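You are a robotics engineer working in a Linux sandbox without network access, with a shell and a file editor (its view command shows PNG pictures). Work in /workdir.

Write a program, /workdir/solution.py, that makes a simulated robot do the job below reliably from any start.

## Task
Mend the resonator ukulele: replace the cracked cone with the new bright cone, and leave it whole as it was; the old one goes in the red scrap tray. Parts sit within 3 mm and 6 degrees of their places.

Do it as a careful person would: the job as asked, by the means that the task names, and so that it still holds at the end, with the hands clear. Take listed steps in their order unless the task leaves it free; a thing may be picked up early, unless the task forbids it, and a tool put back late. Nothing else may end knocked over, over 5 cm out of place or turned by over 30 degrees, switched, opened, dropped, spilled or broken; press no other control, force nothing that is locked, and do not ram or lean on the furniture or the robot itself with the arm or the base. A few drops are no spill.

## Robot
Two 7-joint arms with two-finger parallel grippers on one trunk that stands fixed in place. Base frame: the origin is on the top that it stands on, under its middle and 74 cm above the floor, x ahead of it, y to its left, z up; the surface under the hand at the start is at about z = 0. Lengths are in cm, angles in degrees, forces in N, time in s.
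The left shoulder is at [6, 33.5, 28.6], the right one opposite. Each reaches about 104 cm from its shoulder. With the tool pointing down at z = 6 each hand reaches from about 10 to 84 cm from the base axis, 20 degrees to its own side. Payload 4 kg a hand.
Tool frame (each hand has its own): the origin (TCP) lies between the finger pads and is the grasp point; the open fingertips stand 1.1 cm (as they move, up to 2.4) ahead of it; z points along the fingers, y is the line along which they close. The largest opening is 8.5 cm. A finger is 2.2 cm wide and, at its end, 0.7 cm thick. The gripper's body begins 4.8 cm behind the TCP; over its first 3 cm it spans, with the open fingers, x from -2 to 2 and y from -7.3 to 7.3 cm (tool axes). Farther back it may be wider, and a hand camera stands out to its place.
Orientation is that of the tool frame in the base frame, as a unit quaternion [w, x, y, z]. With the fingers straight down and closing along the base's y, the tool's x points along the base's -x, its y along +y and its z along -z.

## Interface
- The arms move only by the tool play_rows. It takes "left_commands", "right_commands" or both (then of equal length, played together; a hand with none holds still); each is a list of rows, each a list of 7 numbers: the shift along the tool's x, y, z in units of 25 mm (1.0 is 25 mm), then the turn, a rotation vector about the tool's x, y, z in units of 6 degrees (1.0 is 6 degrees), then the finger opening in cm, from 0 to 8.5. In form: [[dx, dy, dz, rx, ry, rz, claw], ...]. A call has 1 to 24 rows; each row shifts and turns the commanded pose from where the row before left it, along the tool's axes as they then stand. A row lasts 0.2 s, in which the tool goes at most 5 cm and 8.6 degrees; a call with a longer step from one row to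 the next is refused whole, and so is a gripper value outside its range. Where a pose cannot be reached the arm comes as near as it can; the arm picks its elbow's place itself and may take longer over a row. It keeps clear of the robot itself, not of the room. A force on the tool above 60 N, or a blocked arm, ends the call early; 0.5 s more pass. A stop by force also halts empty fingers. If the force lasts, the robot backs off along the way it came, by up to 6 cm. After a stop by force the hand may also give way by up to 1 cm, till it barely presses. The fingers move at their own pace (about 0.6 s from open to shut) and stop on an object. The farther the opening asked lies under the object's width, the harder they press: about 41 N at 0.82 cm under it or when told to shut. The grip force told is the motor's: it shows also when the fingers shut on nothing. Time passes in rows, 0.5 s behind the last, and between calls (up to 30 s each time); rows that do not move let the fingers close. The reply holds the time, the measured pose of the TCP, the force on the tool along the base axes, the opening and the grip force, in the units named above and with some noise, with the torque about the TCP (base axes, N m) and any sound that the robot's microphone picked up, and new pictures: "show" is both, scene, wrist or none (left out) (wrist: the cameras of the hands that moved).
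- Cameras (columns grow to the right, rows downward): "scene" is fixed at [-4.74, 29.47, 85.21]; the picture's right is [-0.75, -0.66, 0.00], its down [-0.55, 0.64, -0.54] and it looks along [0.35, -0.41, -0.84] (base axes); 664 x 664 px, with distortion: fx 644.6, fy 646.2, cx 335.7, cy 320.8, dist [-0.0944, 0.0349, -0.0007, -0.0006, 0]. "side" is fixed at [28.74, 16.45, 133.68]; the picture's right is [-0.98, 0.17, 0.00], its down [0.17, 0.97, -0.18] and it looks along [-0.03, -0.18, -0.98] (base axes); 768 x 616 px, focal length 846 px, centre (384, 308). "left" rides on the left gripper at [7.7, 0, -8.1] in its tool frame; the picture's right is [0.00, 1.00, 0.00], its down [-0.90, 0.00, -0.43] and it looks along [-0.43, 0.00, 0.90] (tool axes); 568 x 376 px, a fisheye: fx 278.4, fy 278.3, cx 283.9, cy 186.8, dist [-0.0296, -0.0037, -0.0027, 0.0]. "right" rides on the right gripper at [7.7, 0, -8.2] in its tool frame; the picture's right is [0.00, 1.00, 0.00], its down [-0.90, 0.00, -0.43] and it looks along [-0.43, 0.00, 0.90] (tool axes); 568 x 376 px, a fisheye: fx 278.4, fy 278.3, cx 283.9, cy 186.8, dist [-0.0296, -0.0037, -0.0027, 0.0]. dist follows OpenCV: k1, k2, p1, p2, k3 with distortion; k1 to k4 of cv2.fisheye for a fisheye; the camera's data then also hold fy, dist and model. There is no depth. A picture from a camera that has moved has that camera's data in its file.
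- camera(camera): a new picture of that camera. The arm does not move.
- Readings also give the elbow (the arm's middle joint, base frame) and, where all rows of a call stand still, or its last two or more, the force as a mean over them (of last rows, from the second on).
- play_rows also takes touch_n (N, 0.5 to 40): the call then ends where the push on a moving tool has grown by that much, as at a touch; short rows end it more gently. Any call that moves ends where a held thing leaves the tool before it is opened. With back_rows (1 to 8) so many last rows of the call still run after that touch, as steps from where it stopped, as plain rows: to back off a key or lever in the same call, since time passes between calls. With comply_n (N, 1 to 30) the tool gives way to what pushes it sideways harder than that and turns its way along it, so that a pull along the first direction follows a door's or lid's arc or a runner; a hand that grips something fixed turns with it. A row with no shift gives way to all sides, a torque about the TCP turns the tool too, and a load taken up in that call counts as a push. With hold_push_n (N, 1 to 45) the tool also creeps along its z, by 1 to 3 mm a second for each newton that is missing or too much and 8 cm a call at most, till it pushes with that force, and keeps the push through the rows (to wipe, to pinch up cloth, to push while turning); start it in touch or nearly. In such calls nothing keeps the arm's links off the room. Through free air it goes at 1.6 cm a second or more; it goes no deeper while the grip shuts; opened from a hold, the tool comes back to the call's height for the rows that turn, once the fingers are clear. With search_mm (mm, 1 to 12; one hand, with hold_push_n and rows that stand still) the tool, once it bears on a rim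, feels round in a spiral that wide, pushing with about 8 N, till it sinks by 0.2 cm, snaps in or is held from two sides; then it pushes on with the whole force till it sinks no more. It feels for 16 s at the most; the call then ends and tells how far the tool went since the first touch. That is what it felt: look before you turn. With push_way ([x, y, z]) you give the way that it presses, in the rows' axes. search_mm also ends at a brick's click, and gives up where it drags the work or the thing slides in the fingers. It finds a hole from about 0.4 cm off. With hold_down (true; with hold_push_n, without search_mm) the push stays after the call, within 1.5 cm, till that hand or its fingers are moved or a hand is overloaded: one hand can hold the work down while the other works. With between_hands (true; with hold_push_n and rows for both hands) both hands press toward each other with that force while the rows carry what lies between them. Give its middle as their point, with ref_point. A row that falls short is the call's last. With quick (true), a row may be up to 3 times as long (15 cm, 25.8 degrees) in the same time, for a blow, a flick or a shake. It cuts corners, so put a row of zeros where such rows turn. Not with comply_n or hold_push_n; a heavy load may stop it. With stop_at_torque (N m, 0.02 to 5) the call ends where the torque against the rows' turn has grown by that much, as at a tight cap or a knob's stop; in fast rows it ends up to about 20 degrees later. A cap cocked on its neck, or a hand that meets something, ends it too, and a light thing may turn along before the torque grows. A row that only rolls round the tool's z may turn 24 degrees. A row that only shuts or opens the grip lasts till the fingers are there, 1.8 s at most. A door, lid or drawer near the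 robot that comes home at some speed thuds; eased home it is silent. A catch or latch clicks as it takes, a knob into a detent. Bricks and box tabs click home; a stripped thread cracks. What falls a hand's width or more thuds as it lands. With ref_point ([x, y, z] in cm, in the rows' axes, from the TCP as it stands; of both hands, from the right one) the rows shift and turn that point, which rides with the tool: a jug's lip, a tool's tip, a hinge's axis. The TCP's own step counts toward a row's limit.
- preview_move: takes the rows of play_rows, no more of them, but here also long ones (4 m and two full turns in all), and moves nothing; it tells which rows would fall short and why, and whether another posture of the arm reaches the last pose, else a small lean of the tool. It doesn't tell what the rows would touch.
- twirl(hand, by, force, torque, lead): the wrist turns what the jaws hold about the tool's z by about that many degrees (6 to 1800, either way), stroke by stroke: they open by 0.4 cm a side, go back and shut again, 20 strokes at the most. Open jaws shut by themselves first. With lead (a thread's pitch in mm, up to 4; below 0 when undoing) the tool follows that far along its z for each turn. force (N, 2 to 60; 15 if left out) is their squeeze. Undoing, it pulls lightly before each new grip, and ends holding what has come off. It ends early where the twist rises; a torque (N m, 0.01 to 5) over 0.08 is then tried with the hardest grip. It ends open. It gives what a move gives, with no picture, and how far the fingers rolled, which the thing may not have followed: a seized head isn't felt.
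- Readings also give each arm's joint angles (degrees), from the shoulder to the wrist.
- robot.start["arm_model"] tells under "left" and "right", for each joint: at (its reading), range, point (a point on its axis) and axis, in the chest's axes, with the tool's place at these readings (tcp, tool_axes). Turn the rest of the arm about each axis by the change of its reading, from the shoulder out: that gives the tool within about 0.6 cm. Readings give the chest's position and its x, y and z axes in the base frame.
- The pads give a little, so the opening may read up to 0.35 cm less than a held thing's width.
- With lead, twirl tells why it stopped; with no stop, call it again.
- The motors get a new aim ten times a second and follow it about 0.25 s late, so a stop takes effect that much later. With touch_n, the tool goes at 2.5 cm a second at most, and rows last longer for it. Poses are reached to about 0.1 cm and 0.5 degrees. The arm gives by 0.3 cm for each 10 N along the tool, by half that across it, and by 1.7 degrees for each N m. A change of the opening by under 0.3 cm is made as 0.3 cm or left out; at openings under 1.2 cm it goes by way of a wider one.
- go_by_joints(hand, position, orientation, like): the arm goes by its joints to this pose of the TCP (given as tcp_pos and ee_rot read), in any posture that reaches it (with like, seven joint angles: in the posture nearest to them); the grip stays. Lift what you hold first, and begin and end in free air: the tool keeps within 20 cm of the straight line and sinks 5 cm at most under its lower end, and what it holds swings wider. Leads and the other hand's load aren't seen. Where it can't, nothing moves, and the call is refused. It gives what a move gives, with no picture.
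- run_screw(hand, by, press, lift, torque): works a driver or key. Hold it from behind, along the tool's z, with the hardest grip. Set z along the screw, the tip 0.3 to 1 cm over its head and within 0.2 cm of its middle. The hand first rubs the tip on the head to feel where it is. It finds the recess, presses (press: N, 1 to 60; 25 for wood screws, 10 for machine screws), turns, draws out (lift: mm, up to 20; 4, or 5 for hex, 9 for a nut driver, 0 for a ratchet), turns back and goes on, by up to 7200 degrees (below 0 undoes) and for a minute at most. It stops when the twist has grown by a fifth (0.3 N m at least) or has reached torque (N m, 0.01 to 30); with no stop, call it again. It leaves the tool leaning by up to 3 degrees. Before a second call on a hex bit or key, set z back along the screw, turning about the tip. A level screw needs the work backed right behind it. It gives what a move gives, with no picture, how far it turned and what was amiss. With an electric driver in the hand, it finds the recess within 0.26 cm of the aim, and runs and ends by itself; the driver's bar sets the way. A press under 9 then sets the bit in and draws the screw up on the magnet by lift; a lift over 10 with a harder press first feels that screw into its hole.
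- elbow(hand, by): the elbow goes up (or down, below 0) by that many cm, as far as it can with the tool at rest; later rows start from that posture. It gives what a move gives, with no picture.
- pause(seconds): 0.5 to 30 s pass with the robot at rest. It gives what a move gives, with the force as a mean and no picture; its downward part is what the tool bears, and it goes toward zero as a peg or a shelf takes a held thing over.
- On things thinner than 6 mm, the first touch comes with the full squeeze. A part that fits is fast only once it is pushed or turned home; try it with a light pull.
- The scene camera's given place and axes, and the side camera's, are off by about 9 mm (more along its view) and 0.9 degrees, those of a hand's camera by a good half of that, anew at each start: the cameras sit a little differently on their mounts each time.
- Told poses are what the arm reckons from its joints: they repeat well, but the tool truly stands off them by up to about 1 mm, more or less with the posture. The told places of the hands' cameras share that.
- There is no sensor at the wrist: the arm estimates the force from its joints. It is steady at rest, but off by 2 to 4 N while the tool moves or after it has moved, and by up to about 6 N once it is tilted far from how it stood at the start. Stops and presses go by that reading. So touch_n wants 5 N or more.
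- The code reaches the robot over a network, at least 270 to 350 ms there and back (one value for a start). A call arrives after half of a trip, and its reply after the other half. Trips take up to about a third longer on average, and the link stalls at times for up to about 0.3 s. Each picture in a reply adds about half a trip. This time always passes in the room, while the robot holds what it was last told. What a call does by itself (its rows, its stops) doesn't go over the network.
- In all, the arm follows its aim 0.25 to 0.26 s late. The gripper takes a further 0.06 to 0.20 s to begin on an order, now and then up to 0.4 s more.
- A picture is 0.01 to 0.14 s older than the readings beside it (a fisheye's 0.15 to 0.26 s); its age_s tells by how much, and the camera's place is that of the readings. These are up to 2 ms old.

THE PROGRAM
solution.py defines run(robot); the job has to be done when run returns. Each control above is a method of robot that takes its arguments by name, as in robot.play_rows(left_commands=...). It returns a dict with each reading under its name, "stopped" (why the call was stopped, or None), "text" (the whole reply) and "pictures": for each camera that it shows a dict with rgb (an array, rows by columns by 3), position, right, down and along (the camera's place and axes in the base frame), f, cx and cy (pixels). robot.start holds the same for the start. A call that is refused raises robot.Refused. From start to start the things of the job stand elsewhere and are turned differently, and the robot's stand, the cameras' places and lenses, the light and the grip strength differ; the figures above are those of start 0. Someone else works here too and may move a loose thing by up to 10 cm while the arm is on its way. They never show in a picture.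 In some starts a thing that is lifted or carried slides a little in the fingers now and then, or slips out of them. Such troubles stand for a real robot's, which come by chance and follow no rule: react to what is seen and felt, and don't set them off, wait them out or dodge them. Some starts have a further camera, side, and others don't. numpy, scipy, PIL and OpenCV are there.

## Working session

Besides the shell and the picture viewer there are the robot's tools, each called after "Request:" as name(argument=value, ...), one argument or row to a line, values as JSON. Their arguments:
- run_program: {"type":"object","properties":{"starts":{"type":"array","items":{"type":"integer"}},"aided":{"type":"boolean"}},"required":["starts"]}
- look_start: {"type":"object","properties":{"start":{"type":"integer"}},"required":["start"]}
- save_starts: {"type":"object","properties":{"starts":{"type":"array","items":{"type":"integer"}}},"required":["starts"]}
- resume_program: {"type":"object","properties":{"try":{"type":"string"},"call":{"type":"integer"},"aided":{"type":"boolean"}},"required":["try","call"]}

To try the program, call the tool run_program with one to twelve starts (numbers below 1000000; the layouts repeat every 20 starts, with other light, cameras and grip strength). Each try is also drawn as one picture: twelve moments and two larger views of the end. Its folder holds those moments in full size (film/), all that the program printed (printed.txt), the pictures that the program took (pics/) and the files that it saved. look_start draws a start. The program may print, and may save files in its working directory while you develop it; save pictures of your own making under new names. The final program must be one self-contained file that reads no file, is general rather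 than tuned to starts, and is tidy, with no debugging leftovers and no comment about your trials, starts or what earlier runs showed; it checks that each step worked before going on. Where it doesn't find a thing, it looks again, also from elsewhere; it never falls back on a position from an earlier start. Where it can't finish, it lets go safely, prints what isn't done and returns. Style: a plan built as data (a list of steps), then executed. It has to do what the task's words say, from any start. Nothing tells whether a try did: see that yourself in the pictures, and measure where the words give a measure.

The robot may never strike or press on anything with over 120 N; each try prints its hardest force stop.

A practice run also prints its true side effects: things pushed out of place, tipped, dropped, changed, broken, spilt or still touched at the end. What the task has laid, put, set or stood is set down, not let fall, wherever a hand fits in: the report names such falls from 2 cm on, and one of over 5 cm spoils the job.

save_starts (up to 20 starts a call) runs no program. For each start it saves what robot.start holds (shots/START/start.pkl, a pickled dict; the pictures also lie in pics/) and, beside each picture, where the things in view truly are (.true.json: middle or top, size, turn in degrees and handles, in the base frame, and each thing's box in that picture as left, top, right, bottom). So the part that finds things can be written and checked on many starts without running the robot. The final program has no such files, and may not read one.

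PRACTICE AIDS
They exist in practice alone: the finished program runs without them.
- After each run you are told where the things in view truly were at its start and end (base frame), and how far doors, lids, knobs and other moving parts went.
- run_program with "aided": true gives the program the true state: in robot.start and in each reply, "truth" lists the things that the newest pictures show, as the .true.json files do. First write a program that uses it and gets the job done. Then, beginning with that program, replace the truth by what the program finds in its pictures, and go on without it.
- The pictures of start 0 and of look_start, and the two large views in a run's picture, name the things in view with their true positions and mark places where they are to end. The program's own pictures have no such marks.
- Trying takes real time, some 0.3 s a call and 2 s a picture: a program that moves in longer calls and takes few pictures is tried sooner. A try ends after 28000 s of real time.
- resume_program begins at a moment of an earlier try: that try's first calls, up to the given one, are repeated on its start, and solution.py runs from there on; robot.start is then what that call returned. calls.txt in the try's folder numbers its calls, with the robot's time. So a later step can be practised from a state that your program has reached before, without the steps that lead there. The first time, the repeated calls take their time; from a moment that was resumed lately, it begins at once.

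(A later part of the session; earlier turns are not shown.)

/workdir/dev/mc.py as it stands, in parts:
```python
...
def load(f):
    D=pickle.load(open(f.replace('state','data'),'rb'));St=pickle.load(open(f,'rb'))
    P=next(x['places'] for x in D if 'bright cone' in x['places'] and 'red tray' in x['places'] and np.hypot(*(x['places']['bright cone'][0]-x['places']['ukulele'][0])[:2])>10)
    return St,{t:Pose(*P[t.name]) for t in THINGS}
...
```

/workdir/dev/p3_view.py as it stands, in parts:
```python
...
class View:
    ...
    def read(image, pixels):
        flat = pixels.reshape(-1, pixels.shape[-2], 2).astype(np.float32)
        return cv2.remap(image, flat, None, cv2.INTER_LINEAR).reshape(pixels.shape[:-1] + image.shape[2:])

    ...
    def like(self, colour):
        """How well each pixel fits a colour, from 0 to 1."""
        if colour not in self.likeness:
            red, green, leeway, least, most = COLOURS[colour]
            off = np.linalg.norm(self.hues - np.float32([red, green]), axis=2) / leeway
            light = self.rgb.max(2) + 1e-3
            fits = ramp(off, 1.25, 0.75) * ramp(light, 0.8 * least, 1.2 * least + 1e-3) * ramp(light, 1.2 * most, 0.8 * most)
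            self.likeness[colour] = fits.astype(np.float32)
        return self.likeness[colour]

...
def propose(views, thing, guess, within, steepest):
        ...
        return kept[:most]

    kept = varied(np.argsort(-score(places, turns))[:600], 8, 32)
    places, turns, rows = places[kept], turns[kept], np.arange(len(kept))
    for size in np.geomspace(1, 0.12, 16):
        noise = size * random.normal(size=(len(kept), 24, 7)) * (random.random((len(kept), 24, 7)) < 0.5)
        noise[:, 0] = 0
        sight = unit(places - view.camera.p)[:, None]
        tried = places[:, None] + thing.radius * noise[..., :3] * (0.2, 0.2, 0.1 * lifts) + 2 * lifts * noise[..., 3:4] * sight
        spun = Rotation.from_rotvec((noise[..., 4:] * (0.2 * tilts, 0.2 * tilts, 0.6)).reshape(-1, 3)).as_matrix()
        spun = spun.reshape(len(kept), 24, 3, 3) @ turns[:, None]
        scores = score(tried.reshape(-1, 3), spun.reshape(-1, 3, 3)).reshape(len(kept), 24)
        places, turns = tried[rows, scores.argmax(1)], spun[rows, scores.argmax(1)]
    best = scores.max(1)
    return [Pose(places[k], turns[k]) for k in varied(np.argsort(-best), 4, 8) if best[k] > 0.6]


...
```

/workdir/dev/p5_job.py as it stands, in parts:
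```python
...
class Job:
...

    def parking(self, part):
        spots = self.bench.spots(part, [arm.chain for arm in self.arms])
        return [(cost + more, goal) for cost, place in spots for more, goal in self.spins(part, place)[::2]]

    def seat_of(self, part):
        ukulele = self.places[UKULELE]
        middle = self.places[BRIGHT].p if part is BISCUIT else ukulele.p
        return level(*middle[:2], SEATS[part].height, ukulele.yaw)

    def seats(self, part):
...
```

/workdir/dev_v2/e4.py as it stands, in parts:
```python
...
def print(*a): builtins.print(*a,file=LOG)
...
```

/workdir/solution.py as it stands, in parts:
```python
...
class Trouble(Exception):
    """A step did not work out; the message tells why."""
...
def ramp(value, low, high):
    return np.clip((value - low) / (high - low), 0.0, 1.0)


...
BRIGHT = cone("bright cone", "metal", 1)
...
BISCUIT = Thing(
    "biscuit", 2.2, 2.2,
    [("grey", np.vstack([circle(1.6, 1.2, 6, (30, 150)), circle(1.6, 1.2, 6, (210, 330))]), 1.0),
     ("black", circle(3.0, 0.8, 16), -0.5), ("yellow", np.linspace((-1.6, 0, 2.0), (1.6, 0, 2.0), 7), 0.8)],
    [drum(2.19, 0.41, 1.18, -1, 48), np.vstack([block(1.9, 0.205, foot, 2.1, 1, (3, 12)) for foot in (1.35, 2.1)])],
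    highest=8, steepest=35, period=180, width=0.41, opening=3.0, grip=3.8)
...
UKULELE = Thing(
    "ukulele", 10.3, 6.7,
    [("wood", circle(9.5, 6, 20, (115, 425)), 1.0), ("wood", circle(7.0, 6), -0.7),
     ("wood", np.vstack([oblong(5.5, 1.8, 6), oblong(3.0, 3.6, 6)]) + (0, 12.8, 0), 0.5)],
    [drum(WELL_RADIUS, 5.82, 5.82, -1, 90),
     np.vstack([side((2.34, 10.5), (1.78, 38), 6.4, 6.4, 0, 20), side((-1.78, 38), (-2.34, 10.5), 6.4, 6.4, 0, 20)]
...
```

View /workdir/runs/027_start133/film.png

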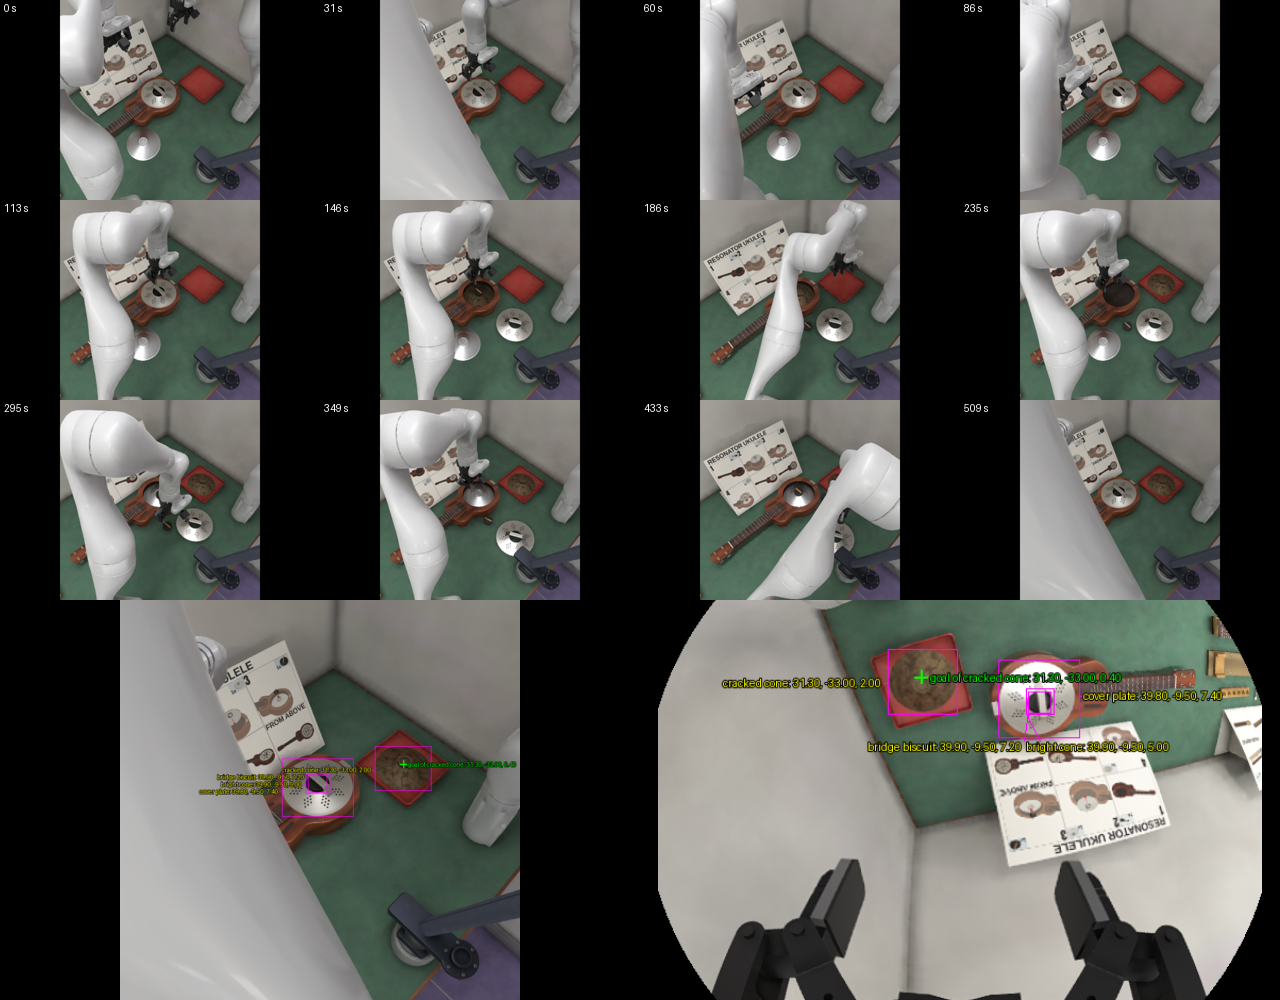

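```bash
cd /workdir && cat > tmp/fin.py <<'E'
import sys,glob,pickle,numpy as np
np.set_printoptions(precision=2,suppress=True,linewidth=200)
for d in sorted(sum((glob.glob('runs/'+g) for g in sys.argv[1:]),[])):
    try: D=pickle.load(open(d+'/data.pkl','rb'))
    except Exception as e: continue
    T=D[-1]['truth']
    if not T: continue
    u=T['resonator ukulele'];a=np.radians(u['yaw']+90)
    W=np.array(u['centre'][:2])-19*np.array([-np.sin(a),np.cos(a)])
    u0=[x['truth'] for x in D if 'resonator ukulele' in x['truth']][0]['resonator ukulele']
    c={k:np.array(T[n]['centre'][:2]) for k,n in (('cone','bright cone'),('bis','bridge biscuit'),('cov','cover plate'))}
    W0=np.array(u0['centre'][:2])-(0,19)
    print(d[5:].ljust(13),'uke moved',np.array(u['centre'][:2])-u0['centre'][:2],u['yaw'],'cone',c['cone']-W0,'bis',c['bis']-W0,'cov',c['cov']-W0,'| bis-cone %.2f'%np.linalg.norm(c['bis']-c['cone']), 'bis-W %.2f'%np.linalg.norm(c['bis']-W0))
E
python3 tmp/fin.py '026_*' '027_*'
```

```text
026_start106  uke moved [0. 0.] -90.0 cone [-0.1  0. ] bis [0. 0.] cov [0. 0.] | bis-cone 0.10 bis-W 0.00
026_start112  uke moved [0. 0.] -90.0 cone [ 0.  -0.2] bis [ 0.  -0.2] cov [0. 0.] | bis-cone 0.00 bis-W 0.20
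026_start114  uke moved [0.  0.1] -90.0 cone [-0.1  0.2] bis [-0.2  0.2] cov [-0.1  0.1] | bis-cone 0.10 bis-W 0.28
026_start115  uke moved [0. 0.] -90.0 cone [0. 0.] bis [ 0.  -0.1] cov [-0.1  0. ] | bis-cone 0.10 bis-W 0.10
026_start116  uke moved [0. 0.] -90.0 cone [ 0.  -0.1] bis [ 0.  -0.2] cov [0. 0.] | bis-cone 0.10 bis-W 0.20
026_start117  uke moved [0. 0.] -90.0 cone [0. 0.] bis [0. 0.] cov [0. 0.] | bis-cone 0.00 bis-W 0.00
026_start118  uke moved [0. 0.] -90.0 cone [0.1 0. ] bis [ 0.1 -0.1] cov [0. 0.] | bis-cone 0.10 bis-W 0.14
026_start119  uke moved [0. 0.] -90.0 cone [0. 0.] bis [0. 0.] cov [0. 0.] | bis-cone 0.00 bis-W 0.00
026_start120  uke moved [0. 0.] -90.0 cone [-0.1  0. ] bis [-0.1  0. ] cov [-0.1  0. ] | bis-cone 0.00 bis-W 0.10
026_start121  uke moved [0. 0.] -90.0 cone [-12.5  21. ] bis [-13.8   7.6] cov [-21.8  -2.5] | bis-cone 13.46 bis-W 15.75
026_start122  uke moved [0. 0.] -90.0 cone [0.1 0. ] bis [0.1 0. ] cov [0. 0.] | bis-cone 0.00 bis-W 0.10
026_start123  uke moved [0. 0.] -90.0 cone [0.  0.1] bis [0.  0.1] cov [0. 0.] | bis-cone 0.00 bis-W 0.10
027_start121  uke moved [0. 0.] -90.0 cone [0. 0.] bis [0. 0.] cov [-0.1  0. ] | bis-cone 0.00 bis-W 0.00
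027_start124  uke moved [0. 0.] -90.0 cone [0.1 0. ] bis [0.1 0. ] cov [0. 0.] | bis-cone 0.00 bis-W 0.10
027_start125  uke moved [0. 0.] -90.0 cone [0.1 0. ] bis [0.1 0. ] cov [0. 0.] | bis-cone 0.00 bis-W 0.10
027_start126  uke moved [0. 0.] -90.0 cone [-0.1  0. ] bis [0. 0.] cov [-0.1  0. ] | bis-cone 0.10 bis-W 0.00
027_start127  uke moved [0. 0.] -90.0 cone [0. 0.] bis [0. 0.] cov [0. 0.] | bis-cone 0.00 bis-W 0.00
027_start128  uke moved [0. 0.] -90.0 cone [0.1 0. ] bis [0. 0.] cov [0. 0.] | bis-cone 0.10 bis-W 0.00
027_start129  uke moved [-0.1  0.1] -90.0 cone [-0.2  0.1] bis [-0.1  0.1] cov [-0.1  0.1] | bis-cone 0.10 bis-W 0.14
027_start130  uke moved [0. 0.] -90.0 cone [0.2 0. ] bis [ 0.2 -0.1] cov [0. 0.] | bis-cone 0.10 bis-W 0.22
027_start131  uke moved [0. 0.] -90.0 cone [0. 0.] bis [0.  0.1] cov [0. 0.] | bis-cone 0.10 bis-W 0.10
027_start133  uke moved [0. 0.] -90.0 cone [0.1 0. ] bis [0.1 0. ] cov [0. 0.] | bis-cone 0.00 bis-W 0.10
027_start141  uke moved [0. 0.] -90.0 cone [0. 0.] bis [0. 0.] cov [0. 0.] | bis-cone 0.00 bis-W 0.00
027_start161  uke moved [0. 0.] -90.0 cone [0.1 0. ] bis [ 0.1 -0.1] cov [-0.1  0. ] | bis-cone 0.10 bis-W 0.14
```

```bash
cd /workdir && for r in 026_start112 026_start114 027_start130; do echo == $r; awk '/SEAT bright/{f=1} /SEAT cover/{f=0} f' runs/$r/log.txt | sed -E 's/ +/ /g; s/\[[0-9. ]{14,}\] err/err/; s/true tilt.*//' | grep -E 'ukulele|choose|grip|lower|release|seated' | cut -c1-130 | head -22; done
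```

```text
== 026_start112
[121 235.8] choose left cost 2.9 yaw 0 lean 0 -> [39.79 -4.48 3.4 ] tilt 0.0 yaw 0.0 0.1s
[125 243.0] find ukulele [34, 35] [39.76 -4.48 -0. ] tilt 0.0 yaw -0.1 err [-0.01 0.02 -0. ] 
[125 243.0] choose left cost 2.9 yaw 0 lean 0 -> [39.76 -4.48 3.4 ] tilt 0.0 yaw -0.1 0.1s
[133 259.4] choose left cost 3.2 yaw 15 lean 0 -> [39.76 -4.48 3.4 ] tilt 0.0 yaw -0.1 0.1s
[146 280.1] grip 42 [-0.03 -0.05 4.48] tilt 0.5 w 3.63 err [ 0.06 -0.02 0.06] 
[149 288.5] grip 43 [-0.09 -0.03 4.49] tilt 0.5 w 3.63 err [ 0.06 0.01 -0.01] 
[152 291.7] grip 44 [-0.03 -0.04 4.41] tilt 0.5 w 3.63 err [ 0.04 -0.01 -0.01] 
[154 298.0] lower [39.76 -4.48 3.4 ] 0.14 
[154 298.0] release [39.74 -4.41 3.54] tilt 0.2 yaw 0.1 err [ 0.04 -0.02 0.09] 
[161 307.4] seated bright cone True [ 0.11 -0.16 -0.05] tilt 0.0 yaw 0.2
[161 307.4] choose left cost 0.2 yaw 0 lean 0 -> [39.87 -4.64 6.1 ] tilt 0.0 yaw -0.1 0.1s
[165 313.3] find ukulele [47, 48] [39.79 -4.48 -0. ] tilt 0.0 yaw -0.0 err [ 0. 0.02 -0. ] 
[165 313.3] seated bright cone True [ 0.06 -0.17 -0.01] tilt 0.0 yaw 0.2
[165 313.3] choose left cost 0.2 yaw 0 lean 0 -> [39.85 -4.65 6.1 ] tilt 0.0 yaw -0.0 0.0s
[177 333.9] grip 51 [-0.05 -0.05 3.78] tilt 0.4 w 0.4 err [-0.01 0.02 0.03] 
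[179 337.4] choose left cost 0.1 yaw -3 lean 0 -> [39.85 -4.65 6.1 ] tilt 0.0 yaw -0.0 0.1s
[183 343.3] find ukulele [52, 53] [39.77 -4.47 0. ] tilt 0.0 yaw -0.1 err [0. 0.03 0. ] 
[183 343.3] seated bright cone True [ 0.06 -0.16 -0.04] tilt 0.0 yaw 0.2
[183 343.3] choose left cost 0.1 yaw -3 lean 0 -> [39.84 -4.63 6.1 ] tilt 0.0 yaw -0.1 0.1s
[195 364.7] grip 56 [-0.04 0. 3.78] tilt 0.2 w 0.4 err [-0.03 0.08 0.08] 
[196 368.8] grip 56 [-0.04 0. 3.78] tilt 0.2 w 0.4 err [0.05 0.03 0.07] 
[198 371.1] grip 56 [-0.04 0. 3.78] tilt 0.2 w 0.4 err [0.05 0.07 0.06] 
== 026_start114
[121 239.7] choose left cost 2.7 yaw -0 lean 0 -> [34.79 -9.46 3.4 ] tilt 0.0 yaw -0.1 0.1s
[125 248.3] find ukulele [34, 35] [34.68 -9.36 -0. ] tilt 0.0 yaw -0.4 err [ 0.01 0.04 -0. ] 
[125 248.3] choose left cost 2.7 yaw -0 lean 0 -> [34.68 -9.36 3.4 ] tilt 0.0 yaw -0.4 0.1s
[137 268.9] grip 39 [0.03 0.06 4.44] tilt 0.1 w 3.81 err [-0.05 0.07 -0. ] 
[140 276.8] grip 40 [0.03 0.08 4.47] tilt 0.4 w 3.81 err [-0.01 0.09 0.04] 
[143 280.1] grip 41 [0.07 0.02 4.42] tilt 0.3 w 3.81 err [-0. 0.06 -0.02] 
[145 287.0] lower [34.68 -9.36 3.4 ] 0.05 
[145 287.0] release [34.68 -9.42 3.45] tilt 0.2 yaw -0.4 err [-0.02 0.08 -0. ] 
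[152 296.6] seated bright cone True [-0. 0.06 0.02] tilt 0.0 yaw -0.0
[152 296.6] choose left cost 0.7 yaw 30 lean 0 -> [34.67 -9.3 6.1 ] tilt 0.0 yaw -0.4 0.0s
[156 302.3] find ukulele [44, 45] [34.67 -9.35 -0. ] tilt 0.0 yaw -0.4 err [-0. 0.05 -0. ] 
[156 302.3] seated bright cone True [-0. 0.06 0.01] tilt 0.0 yaw -0.0
[156 302.3] choose left cost 0.7 yaw 30 lean 0 -> [34.66 -9.29 6.1 ] tilt 0.0 yaw -0.4 0.0s
[168 323.8] grip 48 [-0.06 0.01 3.83] tilt 0.2 w 0.41 err [0.05 0.03 0.01] 
[169 328.1] grip 48 [-0.06 0.01 3.83] tilt 0.2 w 0.41 err [-0.02 0.04 0. ] 
[171 330.4] grip 48 [-0.06 0.01 3.83] tilt 0.2 w 0.41 err [0.03 0.03 0. ] 
[173 334.6] lower [34.66 -9.29 6.1 ] -0.03 
[173 334.6] release [34.65 -9.3 6.07] tilt 0.1 yaw -0.3 err [ 0.05 -0. -0.03] 
[180 344.2] seated biscuit True [-0.02 0.01 -0.07] tilt 0.0 yaw 0.3
== 027_start130
[123 239.3] choose left cost 5.7 yaw -0 lean 15 -> [29.77 -9.54 3.4 ] tilt 0.0 yaw -0.1 0.1s
[127 246.9] find ukulele [34, 35] [29.71 -9.53 -0. ] tilt 0.0 yaw -0.1 err [-0.04 -0.03 -0. ] 
[127 246.9] choose left cost 5.7 yaw -0 lean 15 -> [29.71 -9.53 3.4 ] tilt 0.0 yaw -0.1 0.1s
[139 267.4] grip 39 [-0.52 -0.01 4.62] tilt 15.0 w 3.8 err [-0.11 -0.03 -0.05] 
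[142 275.4] grip 40 [-0.51 -0.05 4.68] tilt 15.2 w 3.8 err [-0.13 0.05 -0.03] 
[145 278.6] grip 41 [-0.48 -0.03 4.58] tilt 15.1 w 3.8 err [-0.16 0. 0.02] 
[147 285.3] lower [29.71 -9.53 3.4 ] 0.06 
[147 285.3] release [29.79 -9.56 3.46] tilt 0.4 yaw -0.1 err [-0.11 -0.05 0.01] 
[154 294.8] seated bright cone True [0.05 0.03 0.05] tilt 0.0 yaw 0.0
[154 294.8] choose left cost 0.4 yaw -1 lean 0 -> [29.76 -9.5 6.1 ] tilt 0.0 yaw -0.1 0.0s
[158 300.8] find ukulele [44, 45] [29.7 -9.53 -0. ] tilt 0.0 yaw -0.1 err [-0.05 -0.03 -0. ] 
[158 300.8] seated bright cone True [ 0.08 0.02 -0.03] tilt 0.0 yaw 0.0
[158 300.8] choose left cost 0.4 yaw -1 lean 0 -> [29.79 -9.51 6.1 ] tilt 0.0 yaw -0.1 0.0s
[170 321.7] grip 48 [0.05 0.06 3.85] tilt 0.2 w 0.39 err [-0.13 0.05 -0. ] 
[171 325.3] grip 48 [0.05 0.06 3.85] tilt 0.2 w 0.39 err [-0.12 -0.01 -0.03] 
[173 327.7] grip 48 [0.05 0.06 3.85] tilt 0.2 w 0.39 err [-0.19 0.08 -0.07] 
[175 331.9] lower [29.79 -9.51 6.1 ] -0.07 
[175 331.9] release [29.8 -9.52 6.03] tilt 0.2 yaw -0.2 err [-0.2 -0.03 -0.07] 
[182 341.2] seated biscuit True [ 0.12 -0.1 -0.07] tilt 0.0 yaw 0.0
```

```bash
cd /workdir && cat > tmp/moved.py <<'E'
import sys,glob,pickle,numpy as np
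np.set_printoptions(precision=1,suppress=True,linewidth=200)
N={'cover plate':'cover plate','biscuit':'bridge biscuit','cracked cone':'cracked cone','bright cone':'bright cone','red tray':'red scrap tray','ukulele':'resonator ukulele'}
for d in sorted(sum((glob.glob('runs/'+g) for g in sys.argv[1:]),[])):
    try: D=pickle.load(open(d+'/data.pkl','rb'))
    except Exception as e: continue
    log=open(d+'/log.txt').read()
    slips=[int(l[1:4]) for l in log.split('\n') if 'slipped' in l and 'PRINT' in l]
    rel=[int(l[1:4]) for l in log.split('\n') if ' release ' in l]
    out=[]
    for a,b in zip(D,D[1:]):
        for k,n in N.items():
            if n in a['truth'] and n in b['truth'] and k not in (a['holding'],b['holding']):
                m=np.array(b['truth'][n]['centre'])-a['truth'][n]['centre']
                if np.linalg.norm(m)>0.45:
                    why='slip' if any(a['n']<=s<=b['n'] for s in slips) else ''
                    out.append(f"{k}@{b['n']} {m} {b['truth'][n]['yaw']-a['truth'][n]['yaw']:.0f} {why}")
    if out: print(d[5:],'; '.join(out))
E
python3 tmp/moved.py '011_*' '012_*' '026_*' '027_*' | cut -c1-250
```

```text
011_start12 biscuit@82 [-17.9  -5.6  -6.1] 0 ; bright cone@124 [-0.3  7.2  0. ] 0 ; biscuit@178 [17.9  5.6  6.1] 0 
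011_start3 biscuit@84 [-17.7  -5.6  -6.1] 0 ; biscuit@172 [17.7  5.7  6.1] 0 
011_start35 biscuit@87 [-17.8   4.5  -6.1] 0 ; biscuit@175 [17.8 -4.5  6.1] 0 
011_start6 biscuit@90 [  6.3 -15.6  -6.1] 0 ; bright cone@139 [-8.6 -4.   0. ] -2 ; biscuit@191 [-6.3 15.5  6.1] 0 
012_start40 biscuit@87 [-17.7   4.4  -6.1] 0 ; biscuit@173 [17.6 -4.7  6.1] 0 
012_start41 biscuit@89 [-17.8   5.5  -6.1] 0 ; biscuit@177 [17.8 -5.5  6.1] 0 
012_start42 biscuit@87 [-16.6  -6.6  -6.1] 0 ; biscuit@173 [16.7  6.5  6.1] 0 
012_start43 biscuit@90 [-17.9   4.6  -6.1] 0 ; biscuit@164 [-7.7  6.   0. ] -3 ; biscuit@188 [ 25.5 -10.6   6.1] 3 
012_start44 biscuit@84 [-5.3  1.7 -1.8] -7 slip; biscuit@106 [-12.5   2.7  -4.3] 0 ; biscuit@194 [17.7 -4.3  6.1] 7 
012_start45 biscuit@85 [-17.7   4.4  -6.1] 0 ; biscuit@171 [17.7 -4.4  6.1] 0 
012_start47 biscuit@86 [-17.8   4.4  -6.1] 0 ; biscuit@172 [17.8 -4.5  6.1] 0 ; cover plate@186 [2.8 5.2 0. ] -1 
012_start48 biscuit@53 [0.  0.  1.1] 0 ; cracked cone@53 [ 0.  -0.1  1.1] 0 ; biscuit@63 [16.5 35.6 -1.1] 29 ; cracked cone@63 [16.5 35.7 -1.1] 29 ; ukulele@63 [ 7.3 33.5  0.1] 29 ; biscuit@81 [0.7 0.2 0. ] 1 ; cracked cone@81 [0.7 0.1 0. ] 1 ; ukule
012_start49 biscuit@88 [-14.8   7.4  -6.1] 0 ; bright cone@130 [-9.5  2.5  0. ] -2 ; biscuit@189 [14.8 -7.2  6.1] 0 
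012_start50 biscuit@93 [  6.2 -14.5  -6.1] 0 ; biscuit@181 [-6.1 14.4  6.1] 0 
012_start51 biscuit@86 [  6.1 -13.5  -6.1] -30 ; biscuit@183 [-6.1 13.7  6.1] 30 
012_start53 biscuit@86 [-17.9   5.6  -6.1] 0 ; biscuit@172 [18.  -5.6  6.1] 0 
026_start106 biscuit@105 [  6.2 -15.6  -6.1] 0 ; biscuit@200 [-6.2 15.7  6.1] 0 
026_start112 biscuit@90 [-17.9   4.5  -6.1] 0 ; bright cone@132 [4.  7.5 0. ] -1 ; biscuit@181 [ 2.4 -1.4  0. ] -3 slip; biscuit@205 [15.5 -3.3  6.1] 3 
026_start114 biscuit@90 [-16.6  -6.6  -6.1] 30 ; biscuit@178 [16.5  6.7  6.1] -30 
026_start115 biscuit@85 [-11.6  -9.6  -6.1] 0 ; biscuit@174 [11.7  9.5  6.1] 0 
026_start116 biscuit@89 [-13.7  -7.5  -6.1] 0 ; biscuit@177 [13.8  7.3  6.1] -1 
026_start117 biscuit@87 [-17.8   4.4  -6.1] 0 ; biscuit@175 [17.8 -4.4  6.1] 0 
026_start118 biscuit@88 [  6.2 -15.4  -6.1] 1 ; bright cone@131 [2.9 8.3 0. ] 2 ; biscuit@186 [-6.1 15.3  6.1] -1 
026_start119 biscuit@93 [-17.7   4.4  -6.1] 0 ; biscuit@182 [17.7 -4.4  6.1] 0 
026_start120 biscuit@87 [-17.6  -5.5  -6.1] 0 ; biscuit@175 [17.6  5.5  6.1] 0 
026_start121 biscuit@86 [-13.8   7.6  -6.1] 0 
026_start122 biscuit@94 [-16.9  -6.5  -6.1] 30 ; biscuit@182 [17.   6.5  6.1] -30 
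026_start123 biscuit@88 [-17.7  -5.5  -6.1] 0 ; bright cone@130 [1.8 5.5 0. ] 1 ; biscuit@184 [17.7  5.6  6.1] 0 
027_start121 biscuit@86 [-13.8  -8.6  -6.1] 0 ; biscuit@174 [13.9  8.5  6.1] 0 
027_start124 biscuit@85 [-11.9  -9.5  -6.1] 0 ; biscuit@173 [12.   9.5  6.1] 0 
027_start125 biscuit@87 [-17.8   4.4  -6.1] 0 ; biscuit@175 [17.9 -4.4  6.1] 0 
027_start126 biscuit@92 [  6.3 -15.6  -6.1] 0 ; biscuit@187 [-6.2 15.5  6.1] 0 
027_start127 biscuit@85 [-17.8  -5.6  -6.1] 0 ; biscuit@173 [17.8  5.6  6.1] 0 
027_start128 biscuit@86 [-11.9  -9.5  -6.1] 0 ; biscuit@175 [11.9  9.5  6.1] 0 
027_start129 biscuit@88 [-16.   -4.5  -6.1] -4 slip; biscuit@97 [-5.7 -1.9  0. ] 0 ; biscuit@120 [ 5.  -0.2  0. ] 150 ; biscuit@210 [16.7  6.6  6.1] -147 
027_start130 biscuit@91 [-11.7  -8.5  -6.1] 0 ; biscuit@180 [11.9  8.4  6.1] 0 
027_start131 biscuit@92 [-11.8  -9.5  -6.1] 60 ; biscuit@193 [11.8  9.6  6.1] -60 
027_start133 biscuit@88 [-13.8   7.5  -6.1] 0 ; cover plate@162 [-4.7  4.8  0. ] 0 ; biscuit@170 [ 0.  -0.6  0. ] 1 slip; biscuit@188 [ 1.8 -1.7  0. ] 14 slip; biscuit@217 [12.1 -5.2  6.1] -15 
027_start141 biscuit@94 [-17.7   5.6  -6.1] 0 ; biscuit@168 [-7.1  5.1  0. ] -3 ; biscuit@192 [ 24.8 -10.7   6.1] 2 
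027_start161 biscuit@90 [-17.6   5.4  -6.1] 0 ; bright cone@132 [1.9 4.7 0. ] 0 ; biscuit@187 [17.8 -5.5  6.1] 0 
```

```bash
cd /workdir && awk '/SET_ASIDE biscuit/{f=1} /SEAT bright/{f=0} f' runs/027_start129/log.txt | sed -E 's/ +/ /g; s/\[[0-9. ]{14,}\] err/err/' | cut -c1-150 | head -50; python3 - <<'E'
import pickle,numpy as np
D=pickle.load(open('/workdir/runs/027_start129/data.pkl','rb'))
for k,x in enumerate(D):
    if 80<x['n']<135: print(k,x['n'],x['hand'],x['truth']['bridge biscuit']['centre'],x['truth']['bridge biscuit']['yaw'],x['truth']['cover plate']['centre'],np.round(x['tool'][0],1))
E
```

```text
[ 69 141.9] SET_ASIDE biscuit
[ 69 141.9] TAKE biscuit
[ 69 141.9] choose left cost 4.3 yaw 0 lean 0 -> [ 18. -16. 0.] tilt 0.0 yaw 0.1 0.2s
[ 76 156.0] find biscuit [20, 21] [34.73 -9.29 6.15] tilt 0.0 yaw 0.2 err [0.03 0.11 0.05] true tilt 0 yaw 0 0.2s
[ 78 159.6] find biscuit [22] [34.75 -9.31 6.07] tilt 0.0 yaw -0.2 err [ 0.05 0.09 -0.03] true tilt 0 yaw 0 0.1s
[ 78 159.6] find biscuit [20, 21, 22] [34.74 -9.3 6.09] tilt 0.0 yaw 0.0 err [ 0.04 0.1 -0.01] true tilt 0 yaw 0 0.1s
[ 82 165.9] grip 22 [0.02 0. 3.83] tilt 0.4 w 0.4 err [ 0.09 -0.05 -0.01] true tilt 0 yaw 0
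[ 82 165.9] PUT
[ 83 170.2] text play_rows ['stopped in row 17 (left hand): the held thing left the tool; the commanded pose is now the measured one'] [ 17.97 -15.91 
[ 83 170.2] !! put the biscuit slipped out of the fingers
[ 83 170.2] !! set_aside the biscuit slipped out of the fingers
[ 83 170.2] PRINT setback (lift off the biscuit): the biscuit slipped out of the fingers
[ 83 170.2] FREE_HAND
[ 84 172.3] PRINT done: recover from the setback
[ 84 172.3] SET_ASIDE biscuit
[ 84 172.3] TAKE biscuit
[ 84 172.3] choose left cost 2.7 yaw -0 lean 0 -> [ 18. -16. 0.] tilt 0.0 yaw -0.4 0.2s
[ 90 180.9] find biscuit [23, 24] [ 18.68 -13.87 0.13] tilt 0.0 yaw -3.4 err [-0.02 0.03 0.13] true tilt 0 yaw -4 0.9s
[ 90 180.9] choose left cost 2.9 yaw -3 lean 0 -> [ 18. -16. 0.] tilt 0.0 yaw -3.4 0.2s
[ 95 189.9] find biscuit [25, 26] [ 18.74 -13.85 0.09] tilt 0.0 yaw -4.0 err [0.04 0.05 0.09] true tilt 0 yaw -4 0.2s
[ 97 193.6] find biscuit [27] [ 13.11 -15.81 0.07] tilt 0.0 yaw -4.1 err [ 0.11 -0.01 0.07] true tilt 0 yaw -4 0.5s
[ 98 196.6] choose left cost 6.7 yaw 176 lean 0 -> [ 18. -16. 0.] tilt 0.0 yaw 145.9 0.2s
[104 212.9] find biscuit [28, 29] [ 13.15 -15.81 0.08] tilt 0.0 yaw -4.4 err [ 0.15 -0.01 0.08] true tilt 0 yaw -4 0.2s
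[106 216.6] find biscuit [30] [ 13.12 -15.84 0.11] tilt 0.0 yaw -4.4 err [ 0.12 -0.04 0.11] true tilt 0 yaw -4 0.1s
[106 216.6] find biscuit [28, 29, 30] [ 13.14 -15.82 0.09] tilt 0.0 yaw -4.3 err [ 0.14 -0.02 0.09] true tilt 0 yaw -4 0.1s
[110 223.0] grip 30 [0.04 0.01 3.83] tilt 0.5 w 0.4 err [ 0.1 -0.04 0.09] true tilt 0 yaw -5
[110 223.0] PUT
[112 232.9] grip 30 [0.04 0.01 3.83] tilt 0.5 w 0.4 err [ 0.06 -0.03 0.03] true tilt 0 yaw 145
[114 235.2] grip 30 [0.04 0.01 3.83] tilt 0.5 w 0.4 err [ 0.04 0.05 -0. ] true tilt 0 yaw 146
[116 238.8] lower [ 18. -16. 0.] 0.06 
[116 238.8] release [ 17.99 -15.99 0.06] tilt 0.2 yaw 145.7 err [0.1 0.01 0.06] true tilt 0 yaw 146
[120 243.2] find biscuit [31] [ 17.99 -15.91 0.13] tilt 0.0 yaw 145.6 err [-0.01 0.09 0.13] true tilt 0 yaw 146 0.1s
[120 243.2] PRINT done: lift off the biscuit
[120 243.2] SCRAP cracked cone
[120 243.2] choose left cost 1.4 yaw -15 lean 0 -> [ 26.42 -33.05 0.4 ] tilt 0.0 yaw 0.1 0.0s
[124 249.7] find red tray [32, 33] [ 26.45 -32.94 -0. ] tilt 0.0 yaw 0.2 [0.9 0.97 0.97] err [ 0.15 0.06 -0. ] true tilt 0 yaw 0 0.1s
[124 249.7] TAKE cracked cone
[124 249.7] choose left cost 1.2 yaw -15 lean 0 -> [ 26.45 -32.94 0.4 ] tilt 0.0 yaw 0.1 0.1s
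[130 260.5] find cracked cone [34, 35] [34.72 -9.28 3.46] tilt 0.0 yaw 0.1 err [0.02 0.02 0.01] true tilt 0 yaw 0 0.1s
[132 264.0] find cracked cone [36] [34.75 -9.27 3.47] tilt 0.0 yaw 0.1 err [0.05 0.03 0.02] true tilt 0 yaw 0 0.0s
[132 264.0] find cracked cone [34, 35, 36] [34.73 -9.27 3.47] tilt 0.0 yaw 0.1 err [0.03 0.03 0.02] true tilt 0 yaw 0 0.0s
[137 270.4] grip 37 [-0.02 0.07 4.53] tilt 0.2 w 3.65 err [ 0.16 0.02 -0.04] true tilt 0 yaw 0
[137 270.4] PUT
[139 276.6] grip 38 [-0.02 0.13 4.51] tilt 0.1 w 3.65 err [ 0.14 0.1 -0.04] true tilt 1 yaw 0
[142 280.2] grip 39 [-0.01 0.07 4.51] tilt 0.2 w 3.65 err [ 0.17 0.08 -0.05] true tilt 0 yaw 0
[144 284.3] lower [ 26.45 -32.94 0.4 ] 0.01 
[144 284.3] release [ 26.45 -32.94 0.41] tilt 0.2 yaw 0.1 err [ 0.16 0.06 -0.04] true tilt 0 yaw 0
[151 294.1] find red tray [40, 41] [ 26.42 -32.94 -0. ] tilt 0.0 yaw 0.2 err [ 0.12 0.06 -0. ] true tilt 0 yaw 0 0.1s
[151 294.1] find cracked cone [40, 41] [ 26.44 -32.96 0.31] tilt 0.0 yaw 0.1 err [ 0.14 0.04 -0.14] true tilt 0 yaw 0 0.1s
[151 294.1] PRINT done: lay the cracked cone in the red tray
23 88 left [18.7, -13.9, 1.1] -94.0 [52.0, 33.9, 2.0] [ 17.9 -20.9  11.8]
24 90 left [18.7, -13.9, 1.1] -94.0 [52.0, 33.9, 2.0] [ 17.9 -15.8  11.8]
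25 93 left [18.7, -13.9, 1.1] -94.0 [52.0, 33.9, 2.0] [19.  -8.9 11.9]
26 95 left [18.7, -13.9, 1.1] -94.0 [52.0, 33.9, 2.0] [ 18.6 -13.8  11.9]
27 97 left [13.0, -15.8, 1.1] -94.0 [52.0, 33.9, 2.0] [ 18.8 -13.8   6.3]
28 102 left [13.0, -15.8, 1.1] -94.0 [52.0, 33.9, 2.0] [ 13.4 -10.8  12.1]
29 104 left [13.0, -15.8, 1.1] -94.0 [52.0, 33.9, 2.0] [ 13.  -15.8  11.9]
30 106 left [13.0, -15.8, 1.1] -94.0 [52.0, 33.9, 2.0] [ 13.2 -15.8   6.4]
31 120 left [18.0, -16.0, 1.1] 56.0 [52.0, 33.9, 2.0] [ 17.8 -16.1  12. ]
32 122 left [18.0, -16.0, 1.1] 56.0 [52.0, 33.9, 2.0] [ 29.  -28.6  13.9]
33 124 left [18.0, -16.0, 1.1] 56.0 [52.0, 33.9, 2.0] [ 26.4 -33.   13.9]
34 128 left [18.0, -16.0, 1.1] 56.0 [52.0, 33.9, 2.0] [ 33.6 -14.2  15.8]
35 130 left [18.0, -16.0, 1.1] 56.0 [52.0, 33.9, 2.0] [34.9 -9.4 15.9]
36 132 left [18.0, -16.0, 1.1] 56.0 [52.0, 33.9, 2.0] [34.8 -9.3 10.4]
```

```bash
cd /workdir && cp -r dev dev_v3 && python3 - <<'E'
import re
p='dev/p5_job.py';s=open(p).read()
s=s.replace('''    def parking(self, part):
        spots = self.bench.spots(part, [arm.chain for arm in self.arms])
''','''    def parking(self, part):
        spots = self.bench.spots(part, [arm.chain for arm in self.arms])
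        if not spots:
            raise Trouble(f"there is no room to set the {part.name} down")
''')
s=s.replace('''    def seat_of(self, part):
        ukulele = self.places[UKULELE]
        middle = self.places[BRIGHT].p if part is BISCUIT else ukulele.p
''','''    def seat_of(self, part):
        """Where a part belongs. The biscuit's play in the cone makes up for some of the cone's in the well."""
        ukulele = self.places[UKULELE]
        middle = (ukulele.p + 2 * self.places[BRIGHT].p) / 3 if part is BISCUIT else ukulele.p
''')
open(p,'w').write(s)
p='dev/p3_view.py';s=open(p).read()
s=s.replace('''            fits = ramp(off, 1.25, 0.75) * ramp(light, 0.8 * least, 1.2 * least + 1e-3) * ramp(light, 1.2 * most, 0.8 * most)
            self.likeness[colour] = fits.astype(np.float32)
''','''            lit = ramp(light, 0.8 * least, 1.2 * least + 1e-3) * ramp(light, 1.2 * most, 0.8 * most)
            self.likeness[colour] = (ramp(off, 1.25, 0.75) * lit).astype(np.float32)
''')
s=s.replace('''        tried = places[:, None] + thing.radius * noise[..., :3] * (0.2, 0.2, 0.1 * lifts) + 2 * lifts * noise[..., 3:4] * sight
''','''        shifts = thing.radius * noise[..., :3] * (0.2, 0.2, 0.1 * lifts) + 2 * lifts * noise[..., 3:4] * sight
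        tried = places[:, None] + shifts
''')
open(p,'w').write(s)
E
./build.sh && awk 'length>120' solution.py | wc -l && python3 - <<'E'
import ast,re
src=open('/workdir/solution.py').read();t=ast.parse(src)
names=set()
for n in ast.walk(t):
    if isinstance(n,(ast.FunctionDef,ast.ClassDef)): names.add(n.name)
    if isinstance(n,ast.Name) and isinstance(n.ctx,ast.Store): names.add(n.id)
    if isinstance(n,ast.Attribute) and isinstance(n.ctx,ast.Store): names.add(n.attr)
    if isinstance(n,ast.arg): names.add(n.arg)
    if isinstance(n,ast.alias): names.add(n.asname or n.name)
print([n for n in names if len(re.findall(r'\b'+n+r'\b',src))<2])
# per-function unused locals
for f in ast.walk(t):
    if isinstance(f,ast.FunctionDef):
        st={n.id for n in ast.walk(f) if isinstance(n,ast.Name) and isinstance(n.ctx,ast.Store)}|{a.arg for a in f.args.args}
        ld={n.id for n in ast.walk(f) if isinstance(n,ast.Name) and isinstance(n.ctx,ast.Load)}
        u=st-ld-{'_','self'}
        if u: print(f.name,u)
E
./build.sh hook.py
```

```text
1440 ../solution.py
0
['__call__', '__mul__']
1526 ../solution.py
```

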